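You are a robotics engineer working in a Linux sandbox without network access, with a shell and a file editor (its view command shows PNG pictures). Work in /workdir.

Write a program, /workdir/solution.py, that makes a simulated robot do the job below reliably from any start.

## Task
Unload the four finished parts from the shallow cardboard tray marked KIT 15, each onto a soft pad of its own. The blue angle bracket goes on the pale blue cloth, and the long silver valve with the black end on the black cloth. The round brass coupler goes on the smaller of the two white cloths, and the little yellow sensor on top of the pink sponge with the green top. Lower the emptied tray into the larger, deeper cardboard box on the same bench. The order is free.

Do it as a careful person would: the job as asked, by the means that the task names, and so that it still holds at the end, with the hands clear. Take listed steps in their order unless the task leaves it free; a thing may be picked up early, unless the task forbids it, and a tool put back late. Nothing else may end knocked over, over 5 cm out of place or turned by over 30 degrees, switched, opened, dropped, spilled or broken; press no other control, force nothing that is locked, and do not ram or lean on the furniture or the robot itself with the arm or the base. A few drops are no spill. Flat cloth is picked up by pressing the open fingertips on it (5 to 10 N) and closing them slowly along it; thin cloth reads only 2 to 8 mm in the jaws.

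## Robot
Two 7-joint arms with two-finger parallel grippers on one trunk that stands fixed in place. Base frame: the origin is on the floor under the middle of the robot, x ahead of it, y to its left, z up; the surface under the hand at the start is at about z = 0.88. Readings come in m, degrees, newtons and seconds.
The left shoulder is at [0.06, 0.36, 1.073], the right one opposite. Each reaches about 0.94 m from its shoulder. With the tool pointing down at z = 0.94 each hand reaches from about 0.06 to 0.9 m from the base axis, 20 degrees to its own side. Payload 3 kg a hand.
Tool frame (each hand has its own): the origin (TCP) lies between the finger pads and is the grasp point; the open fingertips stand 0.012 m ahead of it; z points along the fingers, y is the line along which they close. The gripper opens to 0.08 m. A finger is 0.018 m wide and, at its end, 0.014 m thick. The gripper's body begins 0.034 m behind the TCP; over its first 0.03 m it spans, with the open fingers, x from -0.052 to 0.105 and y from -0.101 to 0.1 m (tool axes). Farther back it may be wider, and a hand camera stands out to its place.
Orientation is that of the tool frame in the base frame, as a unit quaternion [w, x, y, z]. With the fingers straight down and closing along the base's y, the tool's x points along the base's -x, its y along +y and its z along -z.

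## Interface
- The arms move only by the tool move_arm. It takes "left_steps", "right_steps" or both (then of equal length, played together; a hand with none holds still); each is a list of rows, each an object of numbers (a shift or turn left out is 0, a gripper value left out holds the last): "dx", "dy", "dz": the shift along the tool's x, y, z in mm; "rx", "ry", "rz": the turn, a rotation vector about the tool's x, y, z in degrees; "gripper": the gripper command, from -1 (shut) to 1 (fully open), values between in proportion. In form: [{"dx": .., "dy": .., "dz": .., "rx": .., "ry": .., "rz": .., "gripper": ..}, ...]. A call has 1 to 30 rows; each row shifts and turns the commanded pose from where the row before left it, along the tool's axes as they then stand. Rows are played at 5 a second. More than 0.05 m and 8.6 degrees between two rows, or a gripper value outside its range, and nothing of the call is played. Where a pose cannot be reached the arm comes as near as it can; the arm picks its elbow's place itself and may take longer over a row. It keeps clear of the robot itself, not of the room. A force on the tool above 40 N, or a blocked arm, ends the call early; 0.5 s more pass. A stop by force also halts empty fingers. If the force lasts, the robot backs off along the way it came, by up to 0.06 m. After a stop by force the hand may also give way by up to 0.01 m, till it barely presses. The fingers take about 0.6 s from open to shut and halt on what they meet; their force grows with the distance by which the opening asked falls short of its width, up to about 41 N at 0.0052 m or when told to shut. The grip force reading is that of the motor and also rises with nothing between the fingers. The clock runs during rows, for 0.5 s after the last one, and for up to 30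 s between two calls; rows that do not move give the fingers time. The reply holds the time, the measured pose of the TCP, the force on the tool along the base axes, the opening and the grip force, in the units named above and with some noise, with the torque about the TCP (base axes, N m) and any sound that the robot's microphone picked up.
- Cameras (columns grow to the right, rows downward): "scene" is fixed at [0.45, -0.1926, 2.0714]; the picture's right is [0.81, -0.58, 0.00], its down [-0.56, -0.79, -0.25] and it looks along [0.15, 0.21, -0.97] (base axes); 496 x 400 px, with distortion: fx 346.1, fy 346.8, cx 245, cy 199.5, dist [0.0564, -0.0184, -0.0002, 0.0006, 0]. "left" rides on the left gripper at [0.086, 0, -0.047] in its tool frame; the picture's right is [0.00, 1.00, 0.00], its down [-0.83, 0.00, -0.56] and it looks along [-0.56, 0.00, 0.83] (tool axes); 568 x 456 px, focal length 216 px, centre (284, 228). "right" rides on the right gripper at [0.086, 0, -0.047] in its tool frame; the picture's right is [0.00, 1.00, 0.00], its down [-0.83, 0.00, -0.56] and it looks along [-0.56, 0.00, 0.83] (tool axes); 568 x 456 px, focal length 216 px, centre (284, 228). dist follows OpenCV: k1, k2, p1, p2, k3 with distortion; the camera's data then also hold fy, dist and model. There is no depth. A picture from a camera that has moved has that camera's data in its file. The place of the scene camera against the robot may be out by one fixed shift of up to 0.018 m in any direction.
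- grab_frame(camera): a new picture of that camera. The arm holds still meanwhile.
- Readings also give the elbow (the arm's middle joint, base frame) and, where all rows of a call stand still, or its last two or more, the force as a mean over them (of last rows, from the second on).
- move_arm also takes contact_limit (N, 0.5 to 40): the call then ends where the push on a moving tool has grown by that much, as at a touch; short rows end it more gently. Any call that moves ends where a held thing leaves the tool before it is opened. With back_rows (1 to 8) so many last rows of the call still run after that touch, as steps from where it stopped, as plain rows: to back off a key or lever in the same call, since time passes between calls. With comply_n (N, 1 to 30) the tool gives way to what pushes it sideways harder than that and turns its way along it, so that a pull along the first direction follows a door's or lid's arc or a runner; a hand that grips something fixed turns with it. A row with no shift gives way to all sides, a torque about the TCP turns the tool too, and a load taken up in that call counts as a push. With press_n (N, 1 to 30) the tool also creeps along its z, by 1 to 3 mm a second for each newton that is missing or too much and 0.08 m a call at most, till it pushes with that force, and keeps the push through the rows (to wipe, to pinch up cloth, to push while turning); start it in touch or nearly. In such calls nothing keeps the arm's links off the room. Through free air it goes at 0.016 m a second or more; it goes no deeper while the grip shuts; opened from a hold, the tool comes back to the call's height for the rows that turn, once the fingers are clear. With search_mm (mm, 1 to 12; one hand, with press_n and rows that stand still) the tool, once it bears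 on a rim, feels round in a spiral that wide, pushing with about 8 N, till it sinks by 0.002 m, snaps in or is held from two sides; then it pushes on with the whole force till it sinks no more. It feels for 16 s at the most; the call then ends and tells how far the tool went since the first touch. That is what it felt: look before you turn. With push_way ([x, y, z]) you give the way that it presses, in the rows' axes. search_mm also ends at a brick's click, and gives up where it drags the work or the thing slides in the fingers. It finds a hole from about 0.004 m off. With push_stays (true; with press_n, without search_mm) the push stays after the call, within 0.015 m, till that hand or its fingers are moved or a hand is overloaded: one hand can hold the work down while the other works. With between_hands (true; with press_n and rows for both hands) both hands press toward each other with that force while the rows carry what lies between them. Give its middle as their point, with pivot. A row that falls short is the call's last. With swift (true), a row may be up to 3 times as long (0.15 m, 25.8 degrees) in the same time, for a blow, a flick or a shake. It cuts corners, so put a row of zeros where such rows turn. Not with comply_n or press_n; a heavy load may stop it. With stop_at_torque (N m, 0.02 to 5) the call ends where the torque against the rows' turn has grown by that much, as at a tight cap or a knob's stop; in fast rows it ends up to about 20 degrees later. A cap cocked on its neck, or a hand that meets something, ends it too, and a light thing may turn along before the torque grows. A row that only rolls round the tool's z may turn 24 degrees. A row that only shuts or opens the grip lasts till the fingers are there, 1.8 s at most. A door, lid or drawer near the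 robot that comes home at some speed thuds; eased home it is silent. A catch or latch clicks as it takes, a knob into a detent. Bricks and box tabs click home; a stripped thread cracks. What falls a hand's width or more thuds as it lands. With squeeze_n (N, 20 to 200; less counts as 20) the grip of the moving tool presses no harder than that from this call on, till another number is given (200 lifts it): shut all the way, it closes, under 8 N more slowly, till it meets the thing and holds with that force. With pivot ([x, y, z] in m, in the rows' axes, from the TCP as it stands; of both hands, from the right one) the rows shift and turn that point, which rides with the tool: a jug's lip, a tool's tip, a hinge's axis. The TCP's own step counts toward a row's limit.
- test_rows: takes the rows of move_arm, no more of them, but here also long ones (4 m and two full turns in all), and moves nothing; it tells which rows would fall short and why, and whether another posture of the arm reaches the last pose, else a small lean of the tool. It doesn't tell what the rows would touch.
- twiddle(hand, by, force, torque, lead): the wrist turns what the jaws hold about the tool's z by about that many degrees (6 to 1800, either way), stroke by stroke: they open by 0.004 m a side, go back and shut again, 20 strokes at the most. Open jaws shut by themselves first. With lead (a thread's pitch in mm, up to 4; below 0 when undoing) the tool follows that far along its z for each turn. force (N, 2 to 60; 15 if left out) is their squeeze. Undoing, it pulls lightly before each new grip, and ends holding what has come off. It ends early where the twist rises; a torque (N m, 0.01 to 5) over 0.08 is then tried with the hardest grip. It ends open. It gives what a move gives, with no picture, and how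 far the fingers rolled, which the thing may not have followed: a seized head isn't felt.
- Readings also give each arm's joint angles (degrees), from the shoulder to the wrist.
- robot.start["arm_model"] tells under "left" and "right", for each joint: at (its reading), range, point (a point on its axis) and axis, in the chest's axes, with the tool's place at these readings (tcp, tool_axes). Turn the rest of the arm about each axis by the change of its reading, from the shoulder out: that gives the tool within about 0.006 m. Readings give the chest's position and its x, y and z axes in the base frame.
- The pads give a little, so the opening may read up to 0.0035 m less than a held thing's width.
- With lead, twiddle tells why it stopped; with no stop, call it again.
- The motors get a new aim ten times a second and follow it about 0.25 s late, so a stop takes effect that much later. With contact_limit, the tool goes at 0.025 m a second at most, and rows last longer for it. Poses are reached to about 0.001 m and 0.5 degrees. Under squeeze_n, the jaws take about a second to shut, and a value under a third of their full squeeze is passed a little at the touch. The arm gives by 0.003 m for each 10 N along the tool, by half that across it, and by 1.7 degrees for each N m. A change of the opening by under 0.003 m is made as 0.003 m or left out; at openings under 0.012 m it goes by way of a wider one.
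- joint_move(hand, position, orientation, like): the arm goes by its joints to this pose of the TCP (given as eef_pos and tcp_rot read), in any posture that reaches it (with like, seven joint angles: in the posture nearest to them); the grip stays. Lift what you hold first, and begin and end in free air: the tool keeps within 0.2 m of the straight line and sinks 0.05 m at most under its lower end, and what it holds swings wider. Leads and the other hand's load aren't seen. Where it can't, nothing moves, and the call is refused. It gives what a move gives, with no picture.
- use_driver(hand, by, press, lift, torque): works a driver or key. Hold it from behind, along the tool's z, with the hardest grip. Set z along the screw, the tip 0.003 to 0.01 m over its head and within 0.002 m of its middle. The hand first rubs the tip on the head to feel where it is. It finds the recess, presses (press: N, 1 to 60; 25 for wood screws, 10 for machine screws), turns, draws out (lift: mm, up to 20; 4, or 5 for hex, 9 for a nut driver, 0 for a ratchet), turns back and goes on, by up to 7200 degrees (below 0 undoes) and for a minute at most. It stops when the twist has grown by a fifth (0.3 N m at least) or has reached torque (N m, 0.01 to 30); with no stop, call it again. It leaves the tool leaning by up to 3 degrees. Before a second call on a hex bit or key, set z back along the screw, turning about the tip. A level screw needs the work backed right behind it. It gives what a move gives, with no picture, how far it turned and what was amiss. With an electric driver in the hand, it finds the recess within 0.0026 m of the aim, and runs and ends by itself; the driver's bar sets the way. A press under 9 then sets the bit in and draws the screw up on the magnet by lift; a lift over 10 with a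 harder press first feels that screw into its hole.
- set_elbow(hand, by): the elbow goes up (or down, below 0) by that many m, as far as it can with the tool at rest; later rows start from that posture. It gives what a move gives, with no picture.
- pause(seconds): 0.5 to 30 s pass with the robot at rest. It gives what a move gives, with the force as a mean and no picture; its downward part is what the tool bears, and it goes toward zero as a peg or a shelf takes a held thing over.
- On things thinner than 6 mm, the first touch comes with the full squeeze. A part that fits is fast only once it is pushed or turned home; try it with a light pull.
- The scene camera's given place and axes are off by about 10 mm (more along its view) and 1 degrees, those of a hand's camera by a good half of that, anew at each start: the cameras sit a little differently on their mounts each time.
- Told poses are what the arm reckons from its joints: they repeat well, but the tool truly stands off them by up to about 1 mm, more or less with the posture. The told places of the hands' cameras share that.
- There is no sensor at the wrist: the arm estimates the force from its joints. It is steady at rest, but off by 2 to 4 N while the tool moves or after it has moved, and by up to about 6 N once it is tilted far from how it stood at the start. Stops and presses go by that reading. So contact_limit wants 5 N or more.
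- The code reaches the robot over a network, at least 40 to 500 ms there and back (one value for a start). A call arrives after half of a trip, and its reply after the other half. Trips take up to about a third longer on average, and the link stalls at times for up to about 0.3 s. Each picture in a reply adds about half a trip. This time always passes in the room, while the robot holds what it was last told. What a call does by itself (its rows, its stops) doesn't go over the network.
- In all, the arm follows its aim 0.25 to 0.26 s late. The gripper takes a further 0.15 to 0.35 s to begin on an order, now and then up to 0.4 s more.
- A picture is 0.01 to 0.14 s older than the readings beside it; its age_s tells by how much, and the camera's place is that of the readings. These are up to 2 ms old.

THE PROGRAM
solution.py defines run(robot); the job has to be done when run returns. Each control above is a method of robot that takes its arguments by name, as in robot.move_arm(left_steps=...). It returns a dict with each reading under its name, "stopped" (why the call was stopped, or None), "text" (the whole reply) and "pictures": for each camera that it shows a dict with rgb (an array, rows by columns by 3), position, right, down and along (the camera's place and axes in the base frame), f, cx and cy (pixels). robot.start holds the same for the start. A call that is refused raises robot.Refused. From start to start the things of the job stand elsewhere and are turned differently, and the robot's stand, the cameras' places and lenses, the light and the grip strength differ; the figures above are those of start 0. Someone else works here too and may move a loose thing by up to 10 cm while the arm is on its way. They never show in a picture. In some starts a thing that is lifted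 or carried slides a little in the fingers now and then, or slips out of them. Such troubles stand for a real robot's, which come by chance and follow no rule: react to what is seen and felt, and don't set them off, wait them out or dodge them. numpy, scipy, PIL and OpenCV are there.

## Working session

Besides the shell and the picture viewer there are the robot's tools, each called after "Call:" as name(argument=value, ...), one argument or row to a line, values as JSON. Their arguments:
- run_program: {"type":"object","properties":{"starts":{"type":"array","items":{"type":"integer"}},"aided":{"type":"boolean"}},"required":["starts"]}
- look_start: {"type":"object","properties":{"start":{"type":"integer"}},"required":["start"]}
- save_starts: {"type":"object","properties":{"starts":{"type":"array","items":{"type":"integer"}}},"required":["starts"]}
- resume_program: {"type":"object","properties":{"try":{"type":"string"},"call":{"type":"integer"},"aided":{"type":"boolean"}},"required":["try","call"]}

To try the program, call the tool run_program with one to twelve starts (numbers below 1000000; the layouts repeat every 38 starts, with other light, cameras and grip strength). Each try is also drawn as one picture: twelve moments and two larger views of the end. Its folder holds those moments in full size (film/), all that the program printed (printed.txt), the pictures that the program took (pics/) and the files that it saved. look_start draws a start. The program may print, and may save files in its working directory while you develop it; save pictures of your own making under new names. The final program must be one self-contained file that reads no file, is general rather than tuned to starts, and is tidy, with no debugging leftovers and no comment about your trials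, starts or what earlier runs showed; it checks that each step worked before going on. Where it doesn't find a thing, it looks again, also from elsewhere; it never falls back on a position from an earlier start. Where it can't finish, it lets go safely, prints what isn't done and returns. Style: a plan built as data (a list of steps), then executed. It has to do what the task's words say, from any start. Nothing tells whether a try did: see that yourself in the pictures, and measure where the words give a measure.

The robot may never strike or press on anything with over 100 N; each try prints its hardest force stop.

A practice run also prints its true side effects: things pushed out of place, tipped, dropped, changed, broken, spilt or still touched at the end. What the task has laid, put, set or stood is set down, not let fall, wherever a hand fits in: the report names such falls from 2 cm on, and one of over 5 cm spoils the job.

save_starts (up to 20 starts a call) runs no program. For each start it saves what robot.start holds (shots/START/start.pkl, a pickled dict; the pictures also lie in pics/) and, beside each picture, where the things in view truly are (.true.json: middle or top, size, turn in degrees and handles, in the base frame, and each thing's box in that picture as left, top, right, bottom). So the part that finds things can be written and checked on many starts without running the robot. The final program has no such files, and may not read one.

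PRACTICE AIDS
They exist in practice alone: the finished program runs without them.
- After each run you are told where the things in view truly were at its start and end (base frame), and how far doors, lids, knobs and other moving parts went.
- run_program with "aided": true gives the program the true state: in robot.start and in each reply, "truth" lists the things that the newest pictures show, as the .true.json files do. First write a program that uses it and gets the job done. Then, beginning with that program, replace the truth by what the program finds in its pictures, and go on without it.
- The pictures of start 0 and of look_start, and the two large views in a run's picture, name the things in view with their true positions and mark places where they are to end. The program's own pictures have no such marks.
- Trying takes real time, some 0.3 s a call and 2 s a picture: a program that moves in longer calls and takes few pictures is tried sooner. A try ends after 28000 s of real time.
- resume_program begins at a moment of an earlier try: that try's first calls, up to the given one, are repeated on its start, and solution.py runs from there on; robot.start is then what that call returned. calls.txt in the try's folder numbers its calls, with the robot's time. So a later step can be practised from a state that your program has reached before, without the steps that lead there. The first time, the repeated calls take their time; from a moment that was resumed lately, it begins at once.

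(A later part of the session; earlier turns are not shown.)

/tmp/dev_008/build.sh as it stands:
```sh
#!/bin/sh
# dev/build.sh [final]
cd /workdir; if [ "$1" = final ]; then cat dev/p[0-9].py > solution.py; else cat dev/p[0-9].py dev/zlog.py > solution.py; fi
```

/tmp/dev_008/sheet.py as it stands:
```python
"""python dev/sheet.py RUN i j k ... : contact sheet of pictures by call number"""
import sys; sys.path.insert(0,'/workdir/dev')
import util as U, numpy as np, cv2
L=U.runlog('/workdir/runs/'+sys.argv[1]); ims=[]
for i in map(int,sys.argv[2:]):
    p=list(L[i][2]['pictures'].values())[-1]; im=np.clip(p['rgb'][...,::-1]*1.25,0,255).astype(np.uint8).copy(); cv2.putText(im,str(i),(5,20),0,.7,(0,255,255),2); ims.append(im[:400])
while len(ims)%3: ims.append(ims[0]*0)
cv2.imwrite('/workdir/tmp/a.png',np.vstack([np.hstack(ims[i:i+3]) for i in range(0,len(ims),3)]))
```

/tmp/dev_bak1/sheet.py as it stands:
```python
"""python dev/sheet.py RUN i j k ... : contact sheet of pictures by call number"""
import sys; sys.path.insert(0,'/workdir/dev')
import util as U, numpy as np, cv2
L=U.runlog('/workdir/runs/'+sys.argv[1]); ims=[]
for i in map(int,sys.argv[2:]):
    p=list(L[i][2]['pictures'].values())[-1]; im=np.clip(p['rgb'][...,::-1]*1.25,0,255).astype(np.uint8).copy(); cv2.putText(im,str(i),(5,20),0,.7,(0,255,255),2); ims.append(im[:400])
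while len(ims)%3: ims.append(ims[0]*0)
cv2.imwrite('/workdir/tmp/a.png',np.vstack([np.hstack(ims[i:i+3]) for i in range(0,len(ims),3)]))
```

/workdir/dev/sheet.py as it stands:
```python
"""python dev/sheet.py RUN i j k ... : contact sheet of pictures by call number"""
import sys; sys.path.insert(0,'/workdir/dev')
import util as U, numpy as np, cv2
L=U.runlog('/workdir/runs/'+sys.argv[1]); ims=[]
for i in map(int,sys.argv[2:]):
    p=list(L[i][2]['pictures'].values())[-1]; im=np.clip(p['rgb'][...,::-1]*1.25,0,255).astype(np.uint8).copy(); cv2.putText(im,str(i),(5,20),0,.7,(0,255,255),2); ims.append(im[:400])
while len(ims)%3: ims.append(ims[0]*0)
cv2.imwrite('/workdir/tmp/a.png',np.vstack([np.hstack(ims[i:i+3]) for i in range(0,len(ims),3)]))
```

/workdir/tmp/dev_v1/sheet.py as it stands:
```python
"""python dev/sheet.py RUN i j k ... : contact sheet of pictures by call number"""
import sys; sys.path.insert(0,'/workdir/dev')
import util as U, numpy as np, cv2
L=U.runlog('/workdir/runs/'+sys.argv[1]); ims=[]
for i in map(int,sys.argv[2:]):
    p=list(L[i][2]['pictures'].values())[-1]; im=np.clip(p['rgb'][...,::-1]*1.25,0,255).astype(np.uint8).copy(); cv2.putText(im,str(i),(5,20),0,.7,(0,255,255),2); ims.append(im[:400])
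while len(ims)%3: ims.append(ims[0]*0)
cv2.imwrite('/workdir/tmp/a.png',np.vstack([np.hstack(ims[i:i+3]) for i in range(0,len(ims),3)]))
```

```bash
cd /workdir; cat dev/p4.py
```

```text
# ---------------------------------------------------------------------------------------- planning

# Where a thing may be gripped, in its own frame: the block, a point (mm), the closing direction, the width (mm); a cost.
Site = namedtuple('Site', 'block point axis width cost')
SITES = {
    'bracket': [Site(1, (0, 22.5, 30), Y, 5, 0), Site(0, (0, -10, 2.5), Z, 5, 0),
                Site(1, (0, 22.5, 20), X, 60, 1), Site(0, (0, 0, 2.5), X, 60, 1)],
    'valve': [Site(0, (-2, 0, 15), Y, 30, 0.5), Site(0, (-2, 0, 17), Z, 40, 0.7)],
    'coupler': [Site(0, (0, 0, 26), turn(Z, a) @ X, 25, 0.4) for a in np.radians(range(0, 180, 15))],
    'sensor': [Site(0, (-6, 0, 18), Y, 26, 0.4), Site(0, (-6, 0, 11), Z, 22, 0.4),
               Site(0, (7, 0, 18), Y, 26, 2), Site(0, (7, 0, 11), Z, 22, 2),
               Site(0, (0, 5, 18), X, 54, 3), Site(0, (0, -5, 18), X, 54, 3)],
    'tray': [Site(1, (0, -88, 35), Y, 4, 0), Site(2, (0, 88, 35), Y, 4, 0),
             Site(3, (-118, 0, 35), X, 4, 0), Site(4, (118, 0, 35), X, 4, 0)],
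}
# How high a thing is carried; depths of the TCP under its top and plays of the open fingers, each with a cost;
# how far past the expected touch it is lowered; the squeeze (N).
Handling = namedtuple('Handling', 'rise depths plays overshoot squeeze')
PART = Handling(0.06, ((0.018, 0), (0.011, 0.3), (0.004, 0.9)), ((0.011, 0), (0.007, 0.4), (0.005, 1.4)), 0.012, 200)
HANDLING = dict.fromkeys(SITES, PART) | {'tray': Handling(0.12, ((0.006, 0),), ((0.007, 0), (0.016, 0.5)), 0, 200)}
LEANS = np.radians([0, 6, 12, 18, 25, 32, 40, 48, 55, -6, -12, -20, -28, -35])
# The cost of leaving the sensor in each of its rests, by how hard it is to set upright from there.
# The other parts may lie as they fell.
TIPPED = (0, 150, 150, 200, 100, 400)
FURNITURE_MARGIN = 0.01

# A grip, a set-down or a viewpoint: the tool's pose, and the posture at which the way down to it begins.
Stance = namedtuple('Stance', 'cost arm pose above')
# What a hand holds or is about to hold: the thing's pose in the tool frame and where it lay, its width there,
# and the opening that goes around it.
Hold = namedtuple('Hold', 'name inside origin width opening')
# A way to slide a thing: the stance in which it is touched, the hold if it is gripped, the shift, all that it moves.
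Slide = namedtuple('Slide', 'cost stance hold shift names')


def cost_of(stance):
    return stance.cost if stance else np.inf


def nearest_rest(shape, pose):
    return max(shape.rests, key=lambda rest: rest[2] @ pose[2, :3])


def load_spheres(hold):
    """Points along the edges of a held thing, in the tool frame, as spheres without size."""
    points = apply(hold.inside, SHAPES[hold.name].edge_points)
    return np.c_[points, np.zeros(len(points))]


class Room:
    """The bench, the given things on it and the bulk of the other arm, for measuring clearances."""

    def __init__(self, things, other=None):
        self.blocks = [(pose, block, FURNITURE_MARGIN if name == 'mixer' else 0)
                       for name, pose in things.items() for block in SHAPES[name].blocks if 'cloth' not in name]
        self.things, self.other = things, other

    def without(self, *names):
        return Room({name: pose for name, pose in self.things.items() if name not in names}, self.other)

    def clearance(self, centres, radii):
        """For each set of spheres, the least distance to anything."""
        least = centres[..., 2] - BENCH
        low, high = centres.reshape(-1, 3).min(0), centres.reshape(-1, 3).max(0)
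        for pose, block, margin in self.blocks:
            corners = apply(pose, block.corners)
            if np.maximum(corners.min(0) - high, low - corners.max(0)).max() < 0.12:
                outside = np.abs((centres - pose[:3, 3]) @ pose[:3, :3] - block.centre) - block.half
                distance = np.linalg.norm(np.maximum(outside, 0), axis=-1) + np.minimum(outside.max(-1), 0)
                least = np.minimum(least, distance - margin)
        return (least - radii).min(-1)

    def tool_clearance(self, poses, spheres):
        return self.clearance(apply(poses, spheres[:, :3]), spheres[:, 3])

    def arm_clearance(self, arm, joints):
        bulk = arm.bulk(joints)
        least = self.clearance(bulk[..., :len(arm.radii), :], arm.radii)
        if self.other is not None:
            least = np.minimum(least, np.linalg.norm(bulk[..., None, :] - self.other, axis=-1).min((-1, -2)) - 0.15)
        return least

    def hides(self, eye, points):
        return np.min([crossings(eye, points, pose, block) for pose, block, _ in self.blocks], 0) < 1


def stances(arm, room, poses, costs, rise):
    """The stances in which the arm reaches the tool poses from rise above them, clear of everything, cheapest first."""
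    index, swivels = np.tile(np.arange(len(poses)), len(SWIVELS)), np.repeat(SWIVELS, len(poses))
    low, reached = arm.solve(poses[index], arm.first_guess(poses[index], swivels))
    index, low = index[reached], low[reached]
    if len(index):
        above, reached = arm.solve(raised(poses[index], rise), low, 8)
        free = np.minimum(room.arm_clearance(arm, low), room.arm_clearance(arm, above))
        totals = costs[index] + 3 * shortfall(free, 0.04) + arm.strain(above) + 0.04 * np.abs(above - arm.joints).sum(1)
        usable = reached & (free > 0.003) & (np.abs(above - low).max(1) < 0.7)
        yield from (Stance(totals[k], arm, poses[index[k]], above[k]) for k in totals.argsort() if usable[k])


def best_stance(arm, room, poses, costs, hand, rise=0, load=None):
    """The cheapest of the tool poses that the arm can reach, with room for the hand and its load on the way down."""
    poses, costs, best = np.reshape(poses, (-1, 4, 4)), np.array(costs, float), None
    order = costs.argsort()
    order = order[np.linalg.norm(poses[order, :3, 3] - WRIST * poses[order, :3, 2] - arm.shoulder, axis=1) < REACH]
    for batch in (order[first:first + 100] for first in range(0, len(order), 100)):
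        if costs[batch[0]] >= cost_of(best):
            break
        batch = batch[room.tool_clearance(poses[batch], hand) > 0.001]
        for stance in stances(arm, room, poses[batch], costs[batch], rise) if len(batch) else ():
            if stance.cost >= cost_of(best):
                break
            way = moved(stance.pose, np.linspace(0, rise, 6)[:, None] * Z)
            clear = room.tool_clearance(way, hand).min()
            if load is not None:
                clear = min(clear, room.tool_clearance(raised(way, 0.008), load).min())
            cost = stance.cost + 3 * shortfall(clear, 0.007)
            if clear > 0.001 and cost < cost_of(best):
                best = stance._replace(cost=cost)
    return best


def grips(arm, room, name, pose):
    """The best ways for an arm to grip a thing as it lies, and nothing with it, for each site and lean: stance and hold."""
    shape, handling, groups = SHAPES[name], HANDLING[name], {}
    up, others = nearest_rest(shape, pose)[2], room.without(name)
    for number, site in enumerate(SITES[name]):
        axis, point = pose[:3, :3] @ site.axis, np.array([site.point]) / 1000
        top, bottom = ((shape.blocks[site.block].corners - point) @ up).max(), ((shape.corners - point) @ up).min()
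        if abs(axis[2]) > 0.6 or top < bottom + 0.018:
            continue
        for sign, lean, (depth, cost) in product((1, -1), LEANS, handling.depths):
            along = unit(axis[2] * axis - Z)
            rotation = np.c_[np.cross(sign * axis, along), sign * axis, along] @ turn(Y, lean)
            place = apply(pose, point + max(top - depth, bottom + 0.018) * up)[0]
            kind = (site.width / 1000, lean, sign, 0 if name == 'coupler' else number)
            groups.setdefault(kind, []).append((frame(rotation, place), site.cost + cost + (lean / 0.6) ** 2))
    options = []
    for (width, *_), rows in groups.items():
        poses, costs = map(np.array, zip(*rows))
        best = None, None
        for play, penalty in handling.plays:
            if costs.min() + penalty < cost_of(best[0]):
                opening = min(width + 2 * play, FULL_OPENING)
                alone = others.tool_clearance(poses, jaw_spheres(opening)) > 0
                stance = best_stance(arm, room, poses[alone], costs[alone] + penalty, hand_spheres(opening), handling.rise)
                if cost_of(stance) < cost_of(best[0]):
                    best = stance, Hold(name, np.linalg.inv(stance.pose) @ pose, pose, width, opening)
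        options += [best] if best[0] else []
    return sorted(options, key=lambda option: option[0].cost)


def attitudes(hold, tilts, yaws):
    """Rotations in which a held thing may touch down, and their costs: as it lay or, the sensor, turned onto its foot.

    It may also be tipped a little between the pads."""
    shape, closing, along = SHAPES[hold.name], hold.inside[1, :3], hold.inside[2, :3]
    present = nearest_rest(shape, hold.origin)
    rests = [(present, 0)]
    if hold.name == 'sensor':
        rests = [(rest, cost) for rest, cost in zip(shape.rests, TIPPED) if rest is present or rest[2] @ along < -0.3]
    rows = [(spin @ rest @ turn(closing, np.radians(tilt)), cost + (tilt / 3) ** 2)
            for (rest, cost), tilt, spin in product(rests, tilts, turn(Z, yaws))]
    return map(np.array, zip(*rows))


def landings_on_pad(hold, pad_name, pad):
    """Poses for a held part on its pad, and costs that favour the pad's middle."""
    shape, high = SHAPES[hold.name], SHAPES[pad_name].high
    rotations, costs = attitudes(hold, (0, -4, 4, -8, 8), heading(pad) + np.radians(range(0, 360, 15)))
    ways = turn(Z, np.radians([90, 140, 180, 220, 270])) @ X
    offsets = np.r_[[np.zeros(3)], 0.2 * ways, 0.4 * ways, 0.6 * ways][:, None]
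    poses = moved(shape.lying(rotations, *pad[:2, 3], BENCH + high[2]), offsets * high[:2].min())
    borders = (high - np.abs(apply(np.linalg.inv(pad) @ poses, shape.corners)))[..., :2].min((-1, -2))
    costs = costs + (np.linalg.norm(offsets, axis=-1) / 0.3) ** 2 + 1.5 * shortfall(borders, 0.015)
    return poses[borders > 0], costs[borders > 0]


def landings_in_box(hold, box):
    """Poses for the tray in the box, and costs. The far edge goes down first, so that the hand stays above the rim."""
    gripped = np.linalg.inv(hold.inside)[:3, 3]
    side = np.eye(3)[np.abs(gripped[:2]).argmax()] * np.sign(gripped)
    poses, costs = [], []
    for yaw, tilt, back, aside in product((0, np.pi), np.radians([3, 4, 5, 6, 8]), (0.008, 0.012, 0.016), (0, -0.01, 0.01)):
        level = box[:3, :3] @ turn(Z, yaw)
        x, y, _ = box[:3, 3] + level @ (aside * np.cross(Z, side) - back * side)
        poses.append(SHAPES['tray'].lying(level @ turn(np.cross(side, Z), tilt), x, y, BENCH + SHEET))
        costs.append((2 * gripped @ side * tilt / 0.025) ** 2 + (aside / 0.02) ** 2 + ((back - 0.012) / 0.01) ** 2)
    return np.array(poses), np.array(costs)


def landings_aside(hold, things):
    """Poses for a held thing on bare bench, and costs that favour roomy places which both arms reach well.

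    A random cost for each heading keeps one stop from being just like the last."""
    shape, spots = SHAPES[hold.name], bench_spots(things['mixer'], 0.04)
    rotations, costs = attitudes(hold, [0], np.radians(range(0, 360, 30)))
    free, roomy = (is_bare(things, spots, shape.radius + margin, hold.name) for margin in (0.015, 0.05))
    costs = 0.7 * costs + RANDOM.uniform(0, 3, len(costs))
    costs = costs + (10 * np.linalg.norm(spots - BETWEEN_ARMS, axis=1) + 2 * ~roomy)[free, None]
    return moved(shape.lying(rotations, 0, 0, 0), spots[free, None]).reshape(-1, 4, 4), costs.ravel()


def set_down(arm, room, hold, landings, limit=np.inf):
    """The best stance for any of the landings that cost less than the limit."""
    poses, costs = landings
    return best_stance(arm, room, poses[costs < limit] @ np.linalg.inv(hold.inside), costs[costs < limit],
                       hand_spheres(hold.opening), HANDLING[hold.name].rise, load_spheres(hold))


def bench_spots(mixer, spacing):
    """A grid of points over the stretch of bench where the job lies."""
    x, y = np.mgrid[-0.36:0.3:spacing, -0.12:1.11:spacing].reshape(2, -1)
    return apply(mixer, np.c_[x, y, np.zeros_like(x)])


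def distance_from(shape, pose, points):
    """How far points lie from a thing, or from the space over it."""
    level = points * (1, 1, 0) + apply(pose, shape.middle[None]) * Z
    outside = np.abs(apply(np.linalg.inv(pose), level) - shape.middle) - (shape.high - shape.middle)
    return np.linalg.norm(np.maximum(outside, 0), axis=1)


def is_bare(things, points, margin, *ignored):
    """Which points on the bench lie more than the margin from the things, and from its edges."""
    local = apply(np.linalg.inv(things['mixer']), points)
    bare = (local[:, 0] > margin - 0.4) & (local[:, 0] < 0.32 - margin) & (local[:, 1] < 1.15 - margin)
    for name, pose in things.items():
        if name not in ignored:
            bare &= distance_from(SHAPES[name], pose, points) > margin
    return bare


def best_pull(arm, things, cargo):
    """A way to slide the tray, with its cargo, by one wall toward the robot."""
    tray, best = things['tray'], None
    around = Room(things).without('tray', *cargo)
    rim = apply(tray, SHAPES['tray'].edges[0][:, 0]) * (1, 1, 0) + BENCH * Z

    def remoteness(shift):
        return np.linalg.norm((tray[:3, 3] + shift - BETWEEN_ARMS)[:2])

    for grip, hold in grips(arm, Room(things), 'tray', tray):
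        normal = unit(grip.pose[:3, 1] * (1, 1, 0))
        shifts = [turn(Z, a) @ normal * length for a in np.radians([-35, -18, 0, 18, 35])
                  for length in np.arange(-0.21, 0.22, 0.03)]
        for shift in sorted(shifts, key=remoteness):
            cost = 0.3 * grip.cost + 20 * remoteness(shift)
            if cost >= cost_of(best) or remoteness(shift) > remoteness(0) - 0.04:
                break
            swept = (rim + np.linspace(0.3, 1, 5)[:, None, None] * shift).reshape(-1, 3)
            if (is_bare(things, swept, 0.012, 'tray', *cargo).all()
                    and best_stance(arm, around, moved(grip.pose, shift), [0], hand_spheres(hold.opening), PART.rise)):
                best = Slide(cost, grip, hold, shift, ('tray', *cargo))
    return best


def best_press(arm, things, name):
    """A stance from which the shut fingertips come down on the top of a part."""
    shape, pose, poses, costs = SHAPES[name], things[name], [], []
    for block, yaw, lean in product(shape.blocks, np.radians(range(0, 360, 30)), np.radians([0, 15, -15, 30, 45])):
        corners = apply(pose, block.corners)
        poses.append(frame(turn(Z, heading(pose) + yaw) @ DOWN @ turn(Y, lean),
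                           (*corners.mean(0)[:2], corners[:, 2].max() + 0.02)))
        costs.append(30 * np.linalg.norm(block.centre - shape.middle) + (lean / 0.3) ** 2)
    return best_stance(arm, Room(things), poses, costs, hand_spheres(0), PART.rise)


def drags(press, things, name):
    """Ways to slide a hemmed-in part under the fingertips, one to each side, those into the open first."""
    around, hand = Room(things).without(name), hand_spheres(0)
    outline = apply(things[name], SHAPES[name].edge_points)
    outline[:, 2] = outline[:, 2].min() + 0.004

    def crowding(shift):
        return -sum(around.clearance(outline + shift + height * Z, 0) for height in (0.033, 0.1))

    def is_free(shift):
        way = np.linspace(0, 1, 6)[:, None] * shift
        free = around.clearance(outline + way[:, None], 0)
        return (free[1:].min() > min(free[0], 0.002)
                and around.tool_clearance(moved(press.pose, way - 0.008 * Z), hand).min() > -0.001
                and best_stance(press.arm, around, moved(press.pose, shift), [0], hand, PART.rise))

    slides = []
    for angles in np.radians(range(0, 360, 20)).reshape(-1, 3):
        shifts = sorted((turn(Z, angle) @ X * length for angle in angles for length in (0.07, 0.04, 0.02)), key=crowding)
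        shift = next(filter(is_free, shifts), None)
        slides += [] if shift is None else [Slide(crowding(shift), press, None, shift, (name,))]
    return sorted(slides, key=cost_of)


def spheres_in_flight(arm):
    """The hand and what it holds."""
    hand = hand_spheres(arm.opening)
    return np.r_[hand, load_spheres(arm.hold)] if arm.hold else hand


def overhang(arm):
    """How far a wide load sticks out to one side of the hand, as a shift in the tool frame. It hides that side."""
    aside = apply(arm.hold.inside, SHAPES[arm.hold.name].middle[None])[0, 1] if arm.hold else 0
    return aside * Y * (abs(aside) > 0.05)


def lookout(arm, room, stance):
    """The posture, near the start of the way down to a stance, from which the camera sees past the load."""
    start, aside = arm.tool_at(stance.above), overhang(arm)
    if not aside.any():
        return stance.above
    shifts = np.array([share * start[:3, :3] @ aside + up * Z for share, up in product((1, 0.5, 0), (0.06, 0.12))])
    found = best_stance(arm, room, moved(start, shifts), range(len(shifts)),
                        spheres_in_flight(arm) + (0, 0, 0, 0.015))
    return (found or stance).above


def viewpoint(arm, room, point, height, earlier, facing):
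    """A stance from which the camera sees a point that faces that way, from about that height and from a new place."""
    poses, costs = [], []
    for yaw, slant, scale in product(np.radians(range(0, 360, 30)), np.radians([8, 20, 32, 42]), (1, 1.3, 1.7)):
        rotation = turn(Z, yaw) @ DOWN
        eye = point + scale * height * (Z + np.tan(slant) * rotation[:, 0])
        if unit(eye - point) @ facing > 0.5 and not room.hides(eye, point[None])[0]:
            poses.append(frame(rotation, eye + rotation @ (overhang(arm) - NOMINAL_MOUNT[:3, 3])))
            costs.append(slant ** 2 + 2 * (scale - 1) + 2 * sum(shortfall(np.linalg.norm(eye - e), 0.15) for e in earlier))
    return best_stance(arm, room, poses, costs, spheres_in_flight(arm) + (0, 0, 0, 0.025))


def parking_place(arm, room):
    """A stance high up and far out on the arm's own side."""
    places = list(product((0.36, 0.44, 0.52), (0.5, 0.44, 0.38, 0.32, 0.26, 0.2)))
    poses = np.array([frame(DOWN, (x, y * arm.outward, BENCH + 0.33)) for x, y in places])
    return best_stance(arm, room, poses, np.array([4 * x - 12 * y for x, y in places]),
                       hand_spheres(FULL_OPENING) + (0, 0, 0, 0.03))


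def waypoints(arm, goal, count=400):
    """Random postures around the straight way to the goal, with the tool turned as it is on that way."""
    spread = np.linspace(0.12, 1, count)[:, None]
    seeds = arm.joints + RANDOM.choice([0, 0.25, 0.5, 0.75, 1], (count, 1)) * (goal - arm.joints)
    shifts = 0.32 * spread * RANDOM.uniform((-1, -1, -0.4), 1, (count, 3))
    poses = moved(arm.tool_at(seeds), np.maximum(shifts, (-1, -1, 0)))
    seeds[:, 2:3] += RANDOM.choice([0, 0, -0.8, 0.8], (count, 1)) * spread
    postures, reached = arm.solve(poses, seeds)
    return postures[reached & (np.abs(postures - seeds).max(1) < 1.5)]


def route(arm, room, goal, shunned=()):
    """Postures that lead to the goal by straight joint moves, clear of everything and no higher than need be.

    The TCP passes over none of the shunned things. None if no such way is found."""
    spheres = spheres_in_flight(arm)

    def clearances(joints):
        tool = arm.tool_at(joints)
        return np.column_stack([room.arm_clearance(arm, joints), room.tool_clearance(tool, spheres)]
                               + [distance_from(shape, pose, tool[:, :3, 3]) - 0.03 for shape, pose in shunned])

    def is_clear(one, other):
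        return (clearances(np.linspace(one, other, int(np.abs(other - one).sum() / 0.1) + 3)) > needed).all()

    nodes = np.array([arm.joints, goal])
    needed = np.minimum(clearances(nodes).min(0) - 0.003, 0.018)
    if is_clear(*nodes):
        return [goal]
    nodes = np.r_[nodes, waypoints(arm, goal)]
    nodes = nodes[(clearances(nodes) > 0.02).all(1) | (np.arange(len(nodes)) < 2)]
    places = arm.tool_at(nodes)[:, :3, 3]
    heights = places[:, 2] - BENCH
    lengths, checked = cdist(places, places) + 0.05 * cdist(nodes, nodes) + (heights + heights[:, None]) / 2 + 0.1, set()
    for _ in range(600):
        onward, path = dijkstra(lengths, indices=1, return_predecessors=True)[1], [0]
        while path[-1] not in (1, -9999):
            path.append(onward[path[-1]])
        if path[-1] != 1:
            break
        for leg in sorted(set(zip(path, path[1:])) - checked, key=min):
            if not is_clear(*nodes[list(leg)]):
                lengths[leg] = lengths[leg[::-1]] = 0
                break
            checked.add(leg)
        else:
            return list(nodes[path[1:]])
    return None
```

```bash
cd /workdir; timeout 100 python dev/tr.py 020_start21 | cut -c1-220; cat dev/t7.py | head -20; cat dev/t3.py | head -40; cat dev/util.py
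```

```text
1 m l 3 0.591 0.328 1.213 o79.9 survey 
2 pic l "
3 pic r "
4 m l 7 0.591 0.328 1.214 o79.9 " 
5 pic l "
6 pic r "
7 m l 10 0.591 0.327 1.214 o79.9 " 
      -> mixer(0.655,0.602)e5 valve(0.615,0.095 tilted)e15
8 j l 24 0.441 0.500 1.210 o79.9 survey/find/look_at/park 
9 j r 26 0.691 -0.121 1.111 o79.9 survey/find/look_at 
10 pic r "
11 j r 29 0.390 -0.171 1.112 o79.9 " 
12 pic r "
13 j r 33 0.515 -0.378 1.112 o79.9 " 
14 pic r "
15 j r 37 0.458 -0.332 1.112 o79.9 " 
16 pic r "
17 j r 39 0.520 -0.500 1.210 o79.9 survey/find/look_at/park 
18 j l 42 0.738 0.196 1.112 o79.9 survey/find/look_at 
19 pic l "
      -> valve(0.599,0.093)e1
20 j l 46 0.727 0.131 1.189 o79.9 " 
21 pic l "
22 j l 50 0.440 0.500 1.210 o79.9 survey/find/look_at/park 
23 j r 54 0.787 -0.152 1.112 o79.9 survey/find/look_at 
24 pic r "
25 j r 58 0.520 -0.500 1.210 o79.9 survey/find/look_at/park 
26 j l 60 0.626 0.352 1.210 o79.9 survey/find/look_at 
27 j l 62 0.696 0.176 1.294 o79.9 " 
28 pic l "
29 j l 66 0.653 0.310 1.227 o79.9 survey/find/look_at/park 
30 j l 68 0.440 0.500 1.210 o79.9 " 
31 j r 71 0.696 -0.233 1.293 o79.9 survey/find/look_at 
32 pic r "
33 j r 75 0.520 -0.500 1.210 o79.9 survey/find/look_at/park 
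34 j l 76 0.415 0.522 1.111 o79.9 survey/find/look_at 
35 pic l "
      !! the small white cloth was not found
36 j l 78 0.440 0.500 1.210 o79.9 withdraw/park 
      !! NOT done: bracket to the blue cloth
      !! NOT done: valve to the black cloth
      !! NOT done: coupler to the small white cloth
      !! NOT done: sensor to the sponge
      !! NOT done: tray to the box
import sys; sys.path.insert(0,'/workdir/dev')
from t3 import *
class R:
    class Refused(Exception): pass
def layout(s):
    T=U.true_things(U.truth(s))
    if s==7: T['sponge']=frame(turn(Z,.7),(0.339,0.242,.88))
    if 'mixer' not in T:
        p=T['small white cloth'][:3,3]; T['mixer']=frame(turn(Z,np.pi),(p[0]-.283,p[1]+.182,.88))
    for n,y,a in(('blue cloth',.44,-.03),('black cloth',.71,-.09),('large white cloth',.98,.04),('small white cloth',.182,.05)):
        T.setdefault(n,T['mixer']@frame(turn(Z,a),(-.283 if 'small' in n else -.24,y,0)))
    for n,(x,y) in dict(bracket=(-.059,.037),coupler=(.051,.034),sensor=(-.054,-.038),valve=(.056,-.041)).items():
        T.setdefault(n,T['tray']@frame(position=(x,y,.004)))
    return T
def desc(st):
    p=st.pose; return '%s c%.1f lean%3.0f yaw%4.0f q3=%3.0f'%(st.arm.side[0],st.cost,np.degrees(np.arccos(min(1,-p[2,2]))),np.degrees(np.arctan2(-p[0,1],p[1,1])),np.degrees(st.above[2]))
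def simulate(s,T=None):
    r=R(); r.start=U.load(s); job=Job(r); job.bench.things=T or layout(s); vias=[]
    def swing(arm):
        def f(q): arm.joints=q; arm.pose=arm.tool_at(q); vias.append(q)
import sys; sys.path.insert(0,'/workdir/dev')
from t2 import *
def draw(im,v,P,col=(0,255,0)):
    n=len(P)//2; c=v.pose()
    for i in range(n):
        for a,b in((i,(i+1)%n),(n+i,n+(i+1)%n))+(((i,i+n),) if n<7 else ()):
            Xs=P[a]+np.linspace(0,1,25)[:,None]*(P[b]-P[a]); Xs=Xs[(Xs-c[:3,3])@c[:3,2]>0.03]
            if len(Xs)>1: cv2.polylines(im,[(v.project(Xs)*16).clip(-1e6,1e6).astype(np.int32)],False,col,1,cv2.LINE_AA,4)
def pics_of(L): return [r['pictures'][h]['rgb'] for n,k,r in L for h in('left','right') if h in (r.get('pictures') or {})]
def calibrated(s,run='005'):
    L=U.runlog(f'/workdir/runs/{run}_start{s}'); T=U.log_truth(L); cams,V=views_of(L)
    for c in cams.values():
        vs=[v for v in V if v.camera is c]; c.balance(vs); align_on_pads(c,vs)
    th={n:p for n,p in T.items() if n in('box','tray','blue cloth','black cloth','large white cloth')}
    blocks=lambda name:[(p,b) for n,p in T.items() if n!=name and 'cloth' not in n for b in SHAPES[n].blocks]
    calibrate(list(cams.values()),V,{},None); calibrate(list(cams.values()),V,th,blocks)
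    return L,T,cams,V,th
if __name__=='__main__':
    ims=[]
    for s,ks in((0,(1,3)),(1,(0,2)),(3,(2,)),(11,(3,))):
        L,T,cams,V,th=calibrated(s); P=pics_of(L); print([err(n,p,T) for n,p in th.items()])
        for k in ks:
            a=np.clip(P[k][...,::-1]*1.4,0,255).astype(np.uint8); b=cv2.cvtColor((V[k].likeness('olive')*255).astype(np.uint8),cv2.COLOR_GRAY2BGR)
            for im in(a,b):
                for so in SHAPES['mixer'].solids: draw(im,V[k],apply(T['mixer'],so.corners))
            ims.append(np.vstack([a,b]))
    cv2.imwrite('/workdir/tmp/a.png',np.vstack([np.hstack(ims[i:i+3]) for i in range(0,6,3)]))
import pickle,json,numpy as np,cv2
from scipy.spatial.transform import Rotation as Rot
def load(s): return pickle.load(open(f'/workdir/shots/{s}/start.pkl','rb'))
def truth(s):
    T={}
    for c in ['scene','left','right']:
        for t in json.load(open(f'/workdir/shots/{s}/pics/000_{c}.true.json'))['things']:
            T[(t['name'],tuple(t['centre']))]=t
    return list(T.values())
def q2R(q): return Rot.from_quat([q[1],q[2],q[3],q[0]]).as_matrix()
def crop(rgb,x0,y0,x1,y1,k=5,gain=1.0,grid=10):
    im=np.clip(rgb[y0:y1,x0:x1,::-1].astype(float)*gain,0,255).astype(np.uint8)
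    im=cv2.resize(im,None,fx=k,fy=k,interpolation=cv2.INTER_CUBIC)
    if grid:
      for x in range((x0//grid+1)*grid,x1,grid):
        X=int((x-x0+.5)*k); cv2.line(im,(X,0),(X,6),(0,255,255),1)
        if x%(2*grid)==0: cv2.putText(im,str(x),(X-12,18),0,0.4,(0,255,255),1)
      for y in range((y0//grid+1)*grid,y1,grid):
        Y=int((y-y0+.5)*k); cv2.line(im,(0,Y),(6,Y),(0,255,255),1); cv2.putText(im,str(y),(8,Y+4),0,0.4,(0,255,255),1)
    return im
from scipy.optimize import least_squares
def camR(p): return np.stack([p['right'],p['down'],p['along']],1)
def proj(p,P,e=np.zeros(6)):
    R=camR(p); c=np.array(p['position'])+R@e[:3]; R=R@Rot.from_rotvec(e[3:]).as_matrix()
    q=(np.asarray(P,float)-c)@R; x=q[...,:2]/q[...,2:]
    if 'dist' in p:
        k1,k2,p1,p2,k3=p['dist']; r2=(x**2).sum(-1,keepdims=True); a,b=x[...,:1],x[...,1:]
        x=x*(1+k1*r2+k2*r2**2+k3*r2**3)+np.concatenate([2*p1*a*b+p2*(r2+2*a*a),p1*(r2+2*b*b)+2*p2*a*b],-1)
    return x*[p['f'],p.get('fy',p['f'])]+[p['cx'],p['cy']]
def corners(t):
    if 'size' in t:
        g=np.array([[a,b,c] for a in(-.5,.5) for b in(-.5,.5) for c in(-.5,.5)])*t['size']
        P=g@Rot.from_euler('z',t['yaw'],degrees=True).as_matrix().T+t['centre']
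        P[:,2]=np.where(g[:,2]<0,*t['foot_top_z']); return P
    return np.array(t['corners'])
def truecam(p,things):
    H,W=p['rgb'].shape[:2]
    ts=[t for t in things if t['name'] in('test square','kit box','shipping box','angle bracket','solenoid valve','proximity sensor','air coupler') and 'box' in t]
    def res(e):
        r=[]
        for t in ts:
            u=proj(p,corners(t),e); b=np.array(t['box'],float)
            m=np.r_[u.min(0),u.max(0)]; ok=(b>1)&(b<[W-1,H-1,W-1,H-1])
            w=1 if t['name'] in('test square','kit box','shipping box') else 0.3
            r+=list(w*(m-b)[ok])
        return np.r_[r,e[:3]/0.03,e[3:]/0.03]
    s=least_squares(res,np.zeros(6),loss='soft_l1',f_scale=0.5,x_scale=0.01)
    return s.x,s.fun[:-6]
from scipy.ndimage import map_coordinates
def edgecam(p,things,e0=np.zeros(6),ranges=(14,9,6,4,3,2)):
    H,W=p['rgb'].shape[:2]
    A=[];B=[];K=[]
    for t in things:
        if t['name']=='test square': C=np.array(t['corners'])+[0,0,.0005]; k=0
        elif t['name'] in('kit box','shipping box'):
            c=corners(t); C=c[[1,3,7,5]]; k=1
        else: continue
        ctr=C.mean(0)
        for i in range(4):
            a,b=C[i],C[(i+1)%4]; n=(a+b)/2-ctr; n/=np.linalg.norm(n)
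            low=k==1 and n@(np.array(p['position'])-a)>0
            if low and n@(np.array(p['position'])-a)<0.03: continue
            for s in np.linspace(.08,.92,12):
                x=a+s*(b-a)
                if low: x[2]=0.88
                A.append(x);B.append(x+n*0.002);K.append((b-a)*0.01)
    A,B,K=map(np.array,(A,B,K))
    im=cv2.GaussianBlur(np.log(p['rgb'].astype(np.float32)+12),(0,0),0.8)
    F=np.dstack([im.mean(2)*0.7,(im[...,0]-im[...,2])*1.5])
    e=e0.copy()
    for L in ranges:
        u=proj(p,A,e); t=proj(p,A+K,e)-u; t/=np.linalg.norm(t,axis=1)[:,None]; n=np.c_[t[:,1],-t[:,0]]
        ok=((A-p['position'])@p['along']>0.05)&(u[:,0]>3)&(u[:,0]<W-4)&(u[:,1]>3)&(u[:,1]<(H-4 if 'dist' in p else 285))
        s=np.arange(-L-1,L+1.01,.25); S=u[:,None]+s[None,:,None]*n[:,None]
        v=np.stack([sum(map_coordinates(F[...,c],[S[...,1]+o*t[:,None,1],S[...,0]+o*t[:,None,0]],order=1,mode='nearest') for o in(-2,0,2))/3 for c in range(2)],-1)
        g=np.linalg.norm(v[:,8:]-v[:,:-8],axis=-1); j=g.argmax(1); d=s[4:-4][j]; ok&=(g.max(1)>0.06)&(abs(d)<L)
        tg=u+d[:,None]*n
        f=lambda e:np.r_[((proj(p,A[ok],e)-tg[ok])*n[ok]).sum(1),e[:3]/0.008,e[3:]/0.008]
        r=least_squares(f,e,loss='cauchy',f_scale=max(.5,L/5),x_scale=0.01); e=r.x
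    return e,r.fun[:-6]
def box(x0,x1,y0,y1,z0,z1): return np.array([[x,y,z] for z in(z0,z1) for x,y in((x0,y0),(x1,y0),(x1,y1),(x0,y1))],float)
def prism(cx,cy,r,z0,z1,n=12): 
    a=np.arange(n)*2*np.pi/n; return np.array([[cx+r*np.cos(t),cy+r*np.sin(t),z] for z in(z0,z1) for t in a])
def wire(im,p,P,e,o=(0,0),k=1,col=(0,255,0)):
    n=len(P)//2
    for i in range(n):
        for a,b in((i,(i+1)%n),(n+i,n+(i+1)%n))+(((i,i+n),) if n<7 else ()):
            X=P[a]+np.linspace(0,1,25)[:,None]*(P[b]-P[a]); X=X[(X-p['position'])@p['along']>0.03]
            if len(X)>1: cv2.polylines(im,[(((proj(p,X,e)-o+.5)*k-.5)*16).clip(-1e6,1e6).astype(np.int32)],False,col,1,cv2.LINE_AA,4)
def place(P,c,yaw): return P@Rot.from_euler('z',yaw,degrees=True).as_matrix().T+c

NAMES={'angle bracket':'bracket','solenoid valve':'valve','air coupler':'coupler','proximity sensor':'sensor','kit box':'tray','shipping box':'box','scouring sponge':'sponge','shop rag':'small white cloth'}
def T4(R,p):
    T=np.eye(4); T[:3,:3]=R; T[:3,3]=p; return T
def Rz(a): return Rot.from_euler('z',a,degrees=True).as_matrix()
def true_things(ts):
    out={}; sq=[]
    for t in ts:
        n=NAMES.get(t['name'])
        if n and 'yaw' in t: out[n]=T4(Rz(t['yaw']),[*t['centre'][:2],t['foot_top_z'][0]])
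        elif 'corners' in t and (n or t['name']=='test square'):
            c=np.array(t['corners']); e=[c[1]-c[0]+c[2]-c[3],c[2]-c[1]+c[3]-c[0]]; d=max(e,key=lambda v:np.hypot(*v[:2]))
            T=T4(Rz(np.degrees(np.arctan2(d[1],d[0]))),[*t['centre'][:2],0.88])
            if n: out[n]=T
            else: sq.append(T)
    mix=None
    for t in ts:
        if t['name']=='mixer hood':
            p=np.array(t['pivot']); back=p[0]<t['centre'][0]; mix=T4(Rz(180*back),[p[0]+(0.12 if back else -0.12),p[1],0.88])
    if mix is None and sq:
        return out
    if mix is not None:
        out['mixer']=mix
        for T in sq:
            y=(np.linalg.inv(mix)@T)[1,3]; out[['blue cloth','black cloth','large white cloth'][int(np.argmin(abs(np.array([.44,.71,.98])-y)))]]=T
    return out
def runlog(path): return pickle.load(open(path+'/log.pkl','rb'))
def log_truth(L):
    T={}
    for _,_,r in L[::-1]:
        for t in r.get('truth',[]): T[(t['name'],tuple(np.round(t['centre'],1)) if t['name']=='test square' else 0)]=t
    return true_things(list(T.values()))
```

```bash
cd /workdir; timeout 100 python dev/sheet.py 020_start21 2 5 10 19 21 24 28 32 35
```

```text
(no output)
```

View /workdir/tmp/a.png

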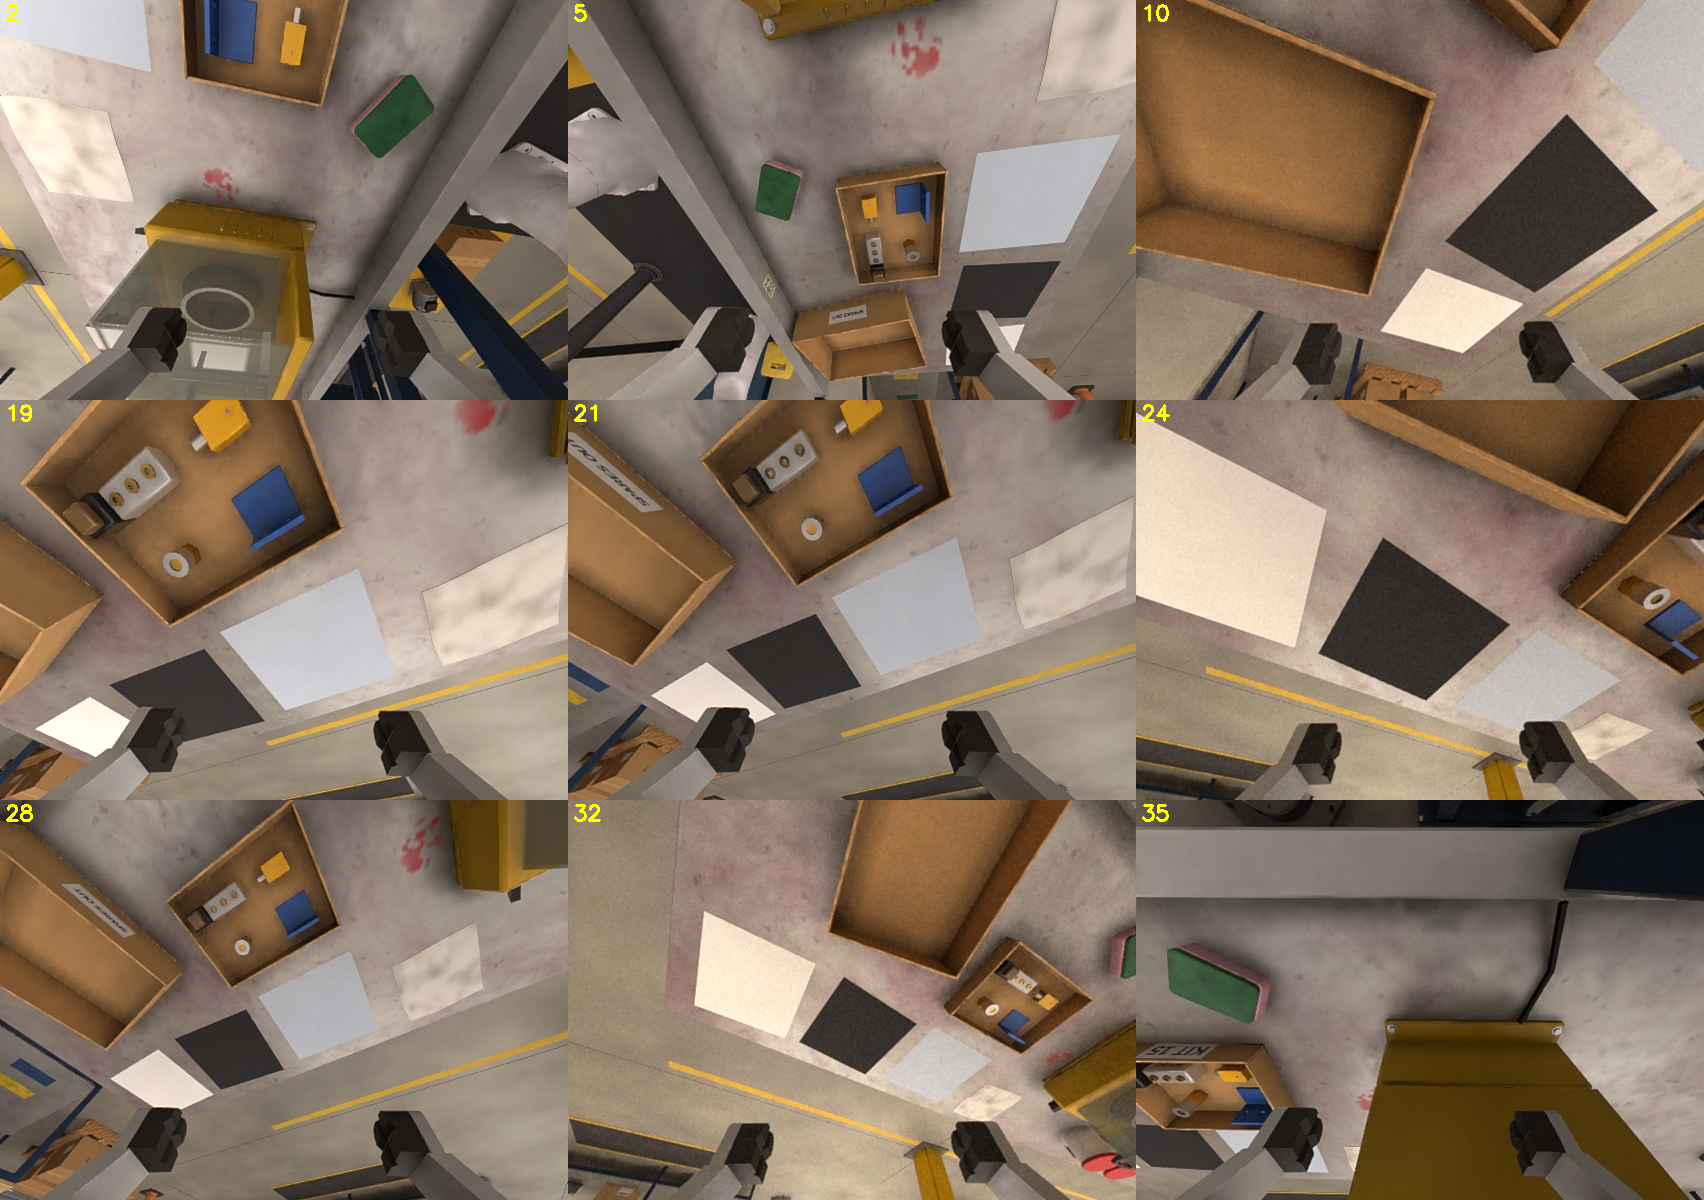

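```bash
cd /workdir; sh dev/build.sh; cat dev/t2.py | head -30; sed -n 118,142p dev/p2.py; cat dev/replay.py
```

```text
import sys; sys.path.insert(0,'/workdir/dev')
import util as U, pickle,time,glob
from lib import *
def views_of(L,upto=None):
    cams={h:Camera() for h in('left','right')}; V=[]; op={}
    for n,k,r in L[:upto]:
        for h in cams:
            op[h]=r.get(h+'_opening',op.get(h))
            if h in (r.get('pictures') or {}): V.append(View(r['pictures'][h],cams[h],op[h]))
    return cams,V
def err(name,pose,T):
    if name not in T: return 'no truth'
    d=np.linalg.inv(T[name])@pose; per=SHAPES[name].period if name!='coupler' else 1e-3
    return '%5.1f %5.1f mm %5.1f deg'%(*(1000*(pose-T[name])[:2,3]),(np.degrees(heading(d))+per/2)%per-per/2)
if __name__=='__main__':
  for s in map(int,sys.argv[1:]):
    L=U.runlog(f'/workdir/runs/005_start{s}'); T=U.log_truth(L); cams,V=views_of(L); t=time.process_time()
    for c in cams.values():
        vs=[v for v in V if v.camera is c]; c.balance(vs); align_on_pads(c,vs)
    calibrate(list(cams.values()),V,{},None)
    print('start',s,'cpu',time.process_time()-t)
    things={}
    blocks=lambda name:[(p,b) for n,p in things.items() if n!=name and 'cloth' not in n for b in SHAPES[n].blocks]
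    for name in('mixer','box','tray','blue cloth','black cloth','large white cloth','small white cloth','sponge'):
        t=time.process_time(); sh=SHAPES[name]
        G=guesses(V,sh,UPRIGHT,(0.15,1.1,-0.85,0.85),BENCH,3); t1=time.process_time()-t
        S=sorted([fit(V,sh,g,blocks(name),(14,9,5,3)) for g in G],key=lambda s:-s.match)
        print(' ',name.ljust(18),' | '.join('%s m%.2f s%.2f'%(err(name,x.pose,T),x.match,x.seen) for x in S),'cpu %.1f %.1f'%(t1,time.process_time()-t))
        if S: things[name]=S[0].pose
        free = np.min([crossings(camera[:3, 3], apply(camera, rays), pose, block) for block in shape.blocks], 0) > 1
        self.mask *= cv2.resize(cv2.erode(np.float32(free).reshape(rows.shape), np.ones((5, 5))), (width, height))

    def trace(self, material, points, directions, outward, reach):
        """Search across a model's outline for where the material ends or, failing that, where its shade changes.

        Distances in the picture are counted in pixels, or in the material's grain where that is larger."""
        pixels = self.project(points)
        along = unit(self.project(points + 0.001 * directions) - pixels)
        normals = along[:, ::-1] * (1, -1)
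        normals *= np.sign(((self.project(points + 0.001 * outward) - pixels) * normals).sum(1))[:, None]
        distances = np.linalg.norm(points - self.told[:3, 3], axis=1, keepdims=True)
        zoom = np.maximum(1, GRAIN[material] * self.focal / distances)
        steps = np.arange(-reach - 3, reach + 3.1, 0.5)
        lines = pixels[:, None] + steps[:, None] * (zoom * normals)[:, None]
        beside = [lines + k * (zoom * along)[:, None] for k in (-1.5, 0, 1.5)]
        profile = np.dstack([np.mean([sample(image, line) for line in beside], 0)
                             for image in (self.likeness(material), self.features)])
        inside, outside = (cv2.filter2D(profile, -1, kernel)[:, 6:-6] for kernel in (EDGE_SIDE, EDGE_SIDE[:, ::-1]))
        change, steps = inside - outside, steps[6:-6]
        contrast = np.maximum(np.linalg.norm(change[..., 1:] * FEATURE_WEIGHTS, axis=2) - 0.04, 0)
        drops = np.maximum(change[..., 0], 0.7 * inside[..., 0] * contrast / (contrast + 0.2))
        best = (drops * (1 - 0.3 * np.abs(steps) / reach)).argmax(1)
        rows, inner = np.arange(len(best)), best.clip(1, len(steps) - 2)
        before, peak, after = (drops[rows, inner + k] for k in (-1, 0, 1))
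"""python dev/replay.py RUN : replay with the present code, write snapshots into the log if it follows to the end"""
import sys,os; sys.path.insert(0,'/workdir/dev')
import util as U, shutil
os.system('cat /workdir/dev/p[0-9].py /workdir/dev/zlog.py > /workdir/tmp/sol_%d.py'%os.getpid()); exec(open('/workdir/tmp/sol_%d.py'%os.getpid()).read())
class Replay:
    class Refused(Exception): pass
    def __init__(s,L): s.L=L; s.start=L[0][2]; s.i=0
    def __getattr__(s,name):
        def call(**k):
            s.i+=1; n,_,r=s.L[s.i]
            if n!=name: raise RuntimeError(f'diverged {s.i} {n} {name}')
            return r
        return call
for r in sys.argv[1:]:
    R=Replay(U.runlog('/workdir/runs/'+r)); os.makedirs('/workdir/tmp/'+r,exist_ok=True); os.chdir('/workdir/tmp/'+r); run(R)
    if R.i==len(R.L)-1: shutil.move('log.pkl','/workdir/runs/'+r+'/log.pkl')
    else: _b.print('DIVERGED',r,R.i)
```

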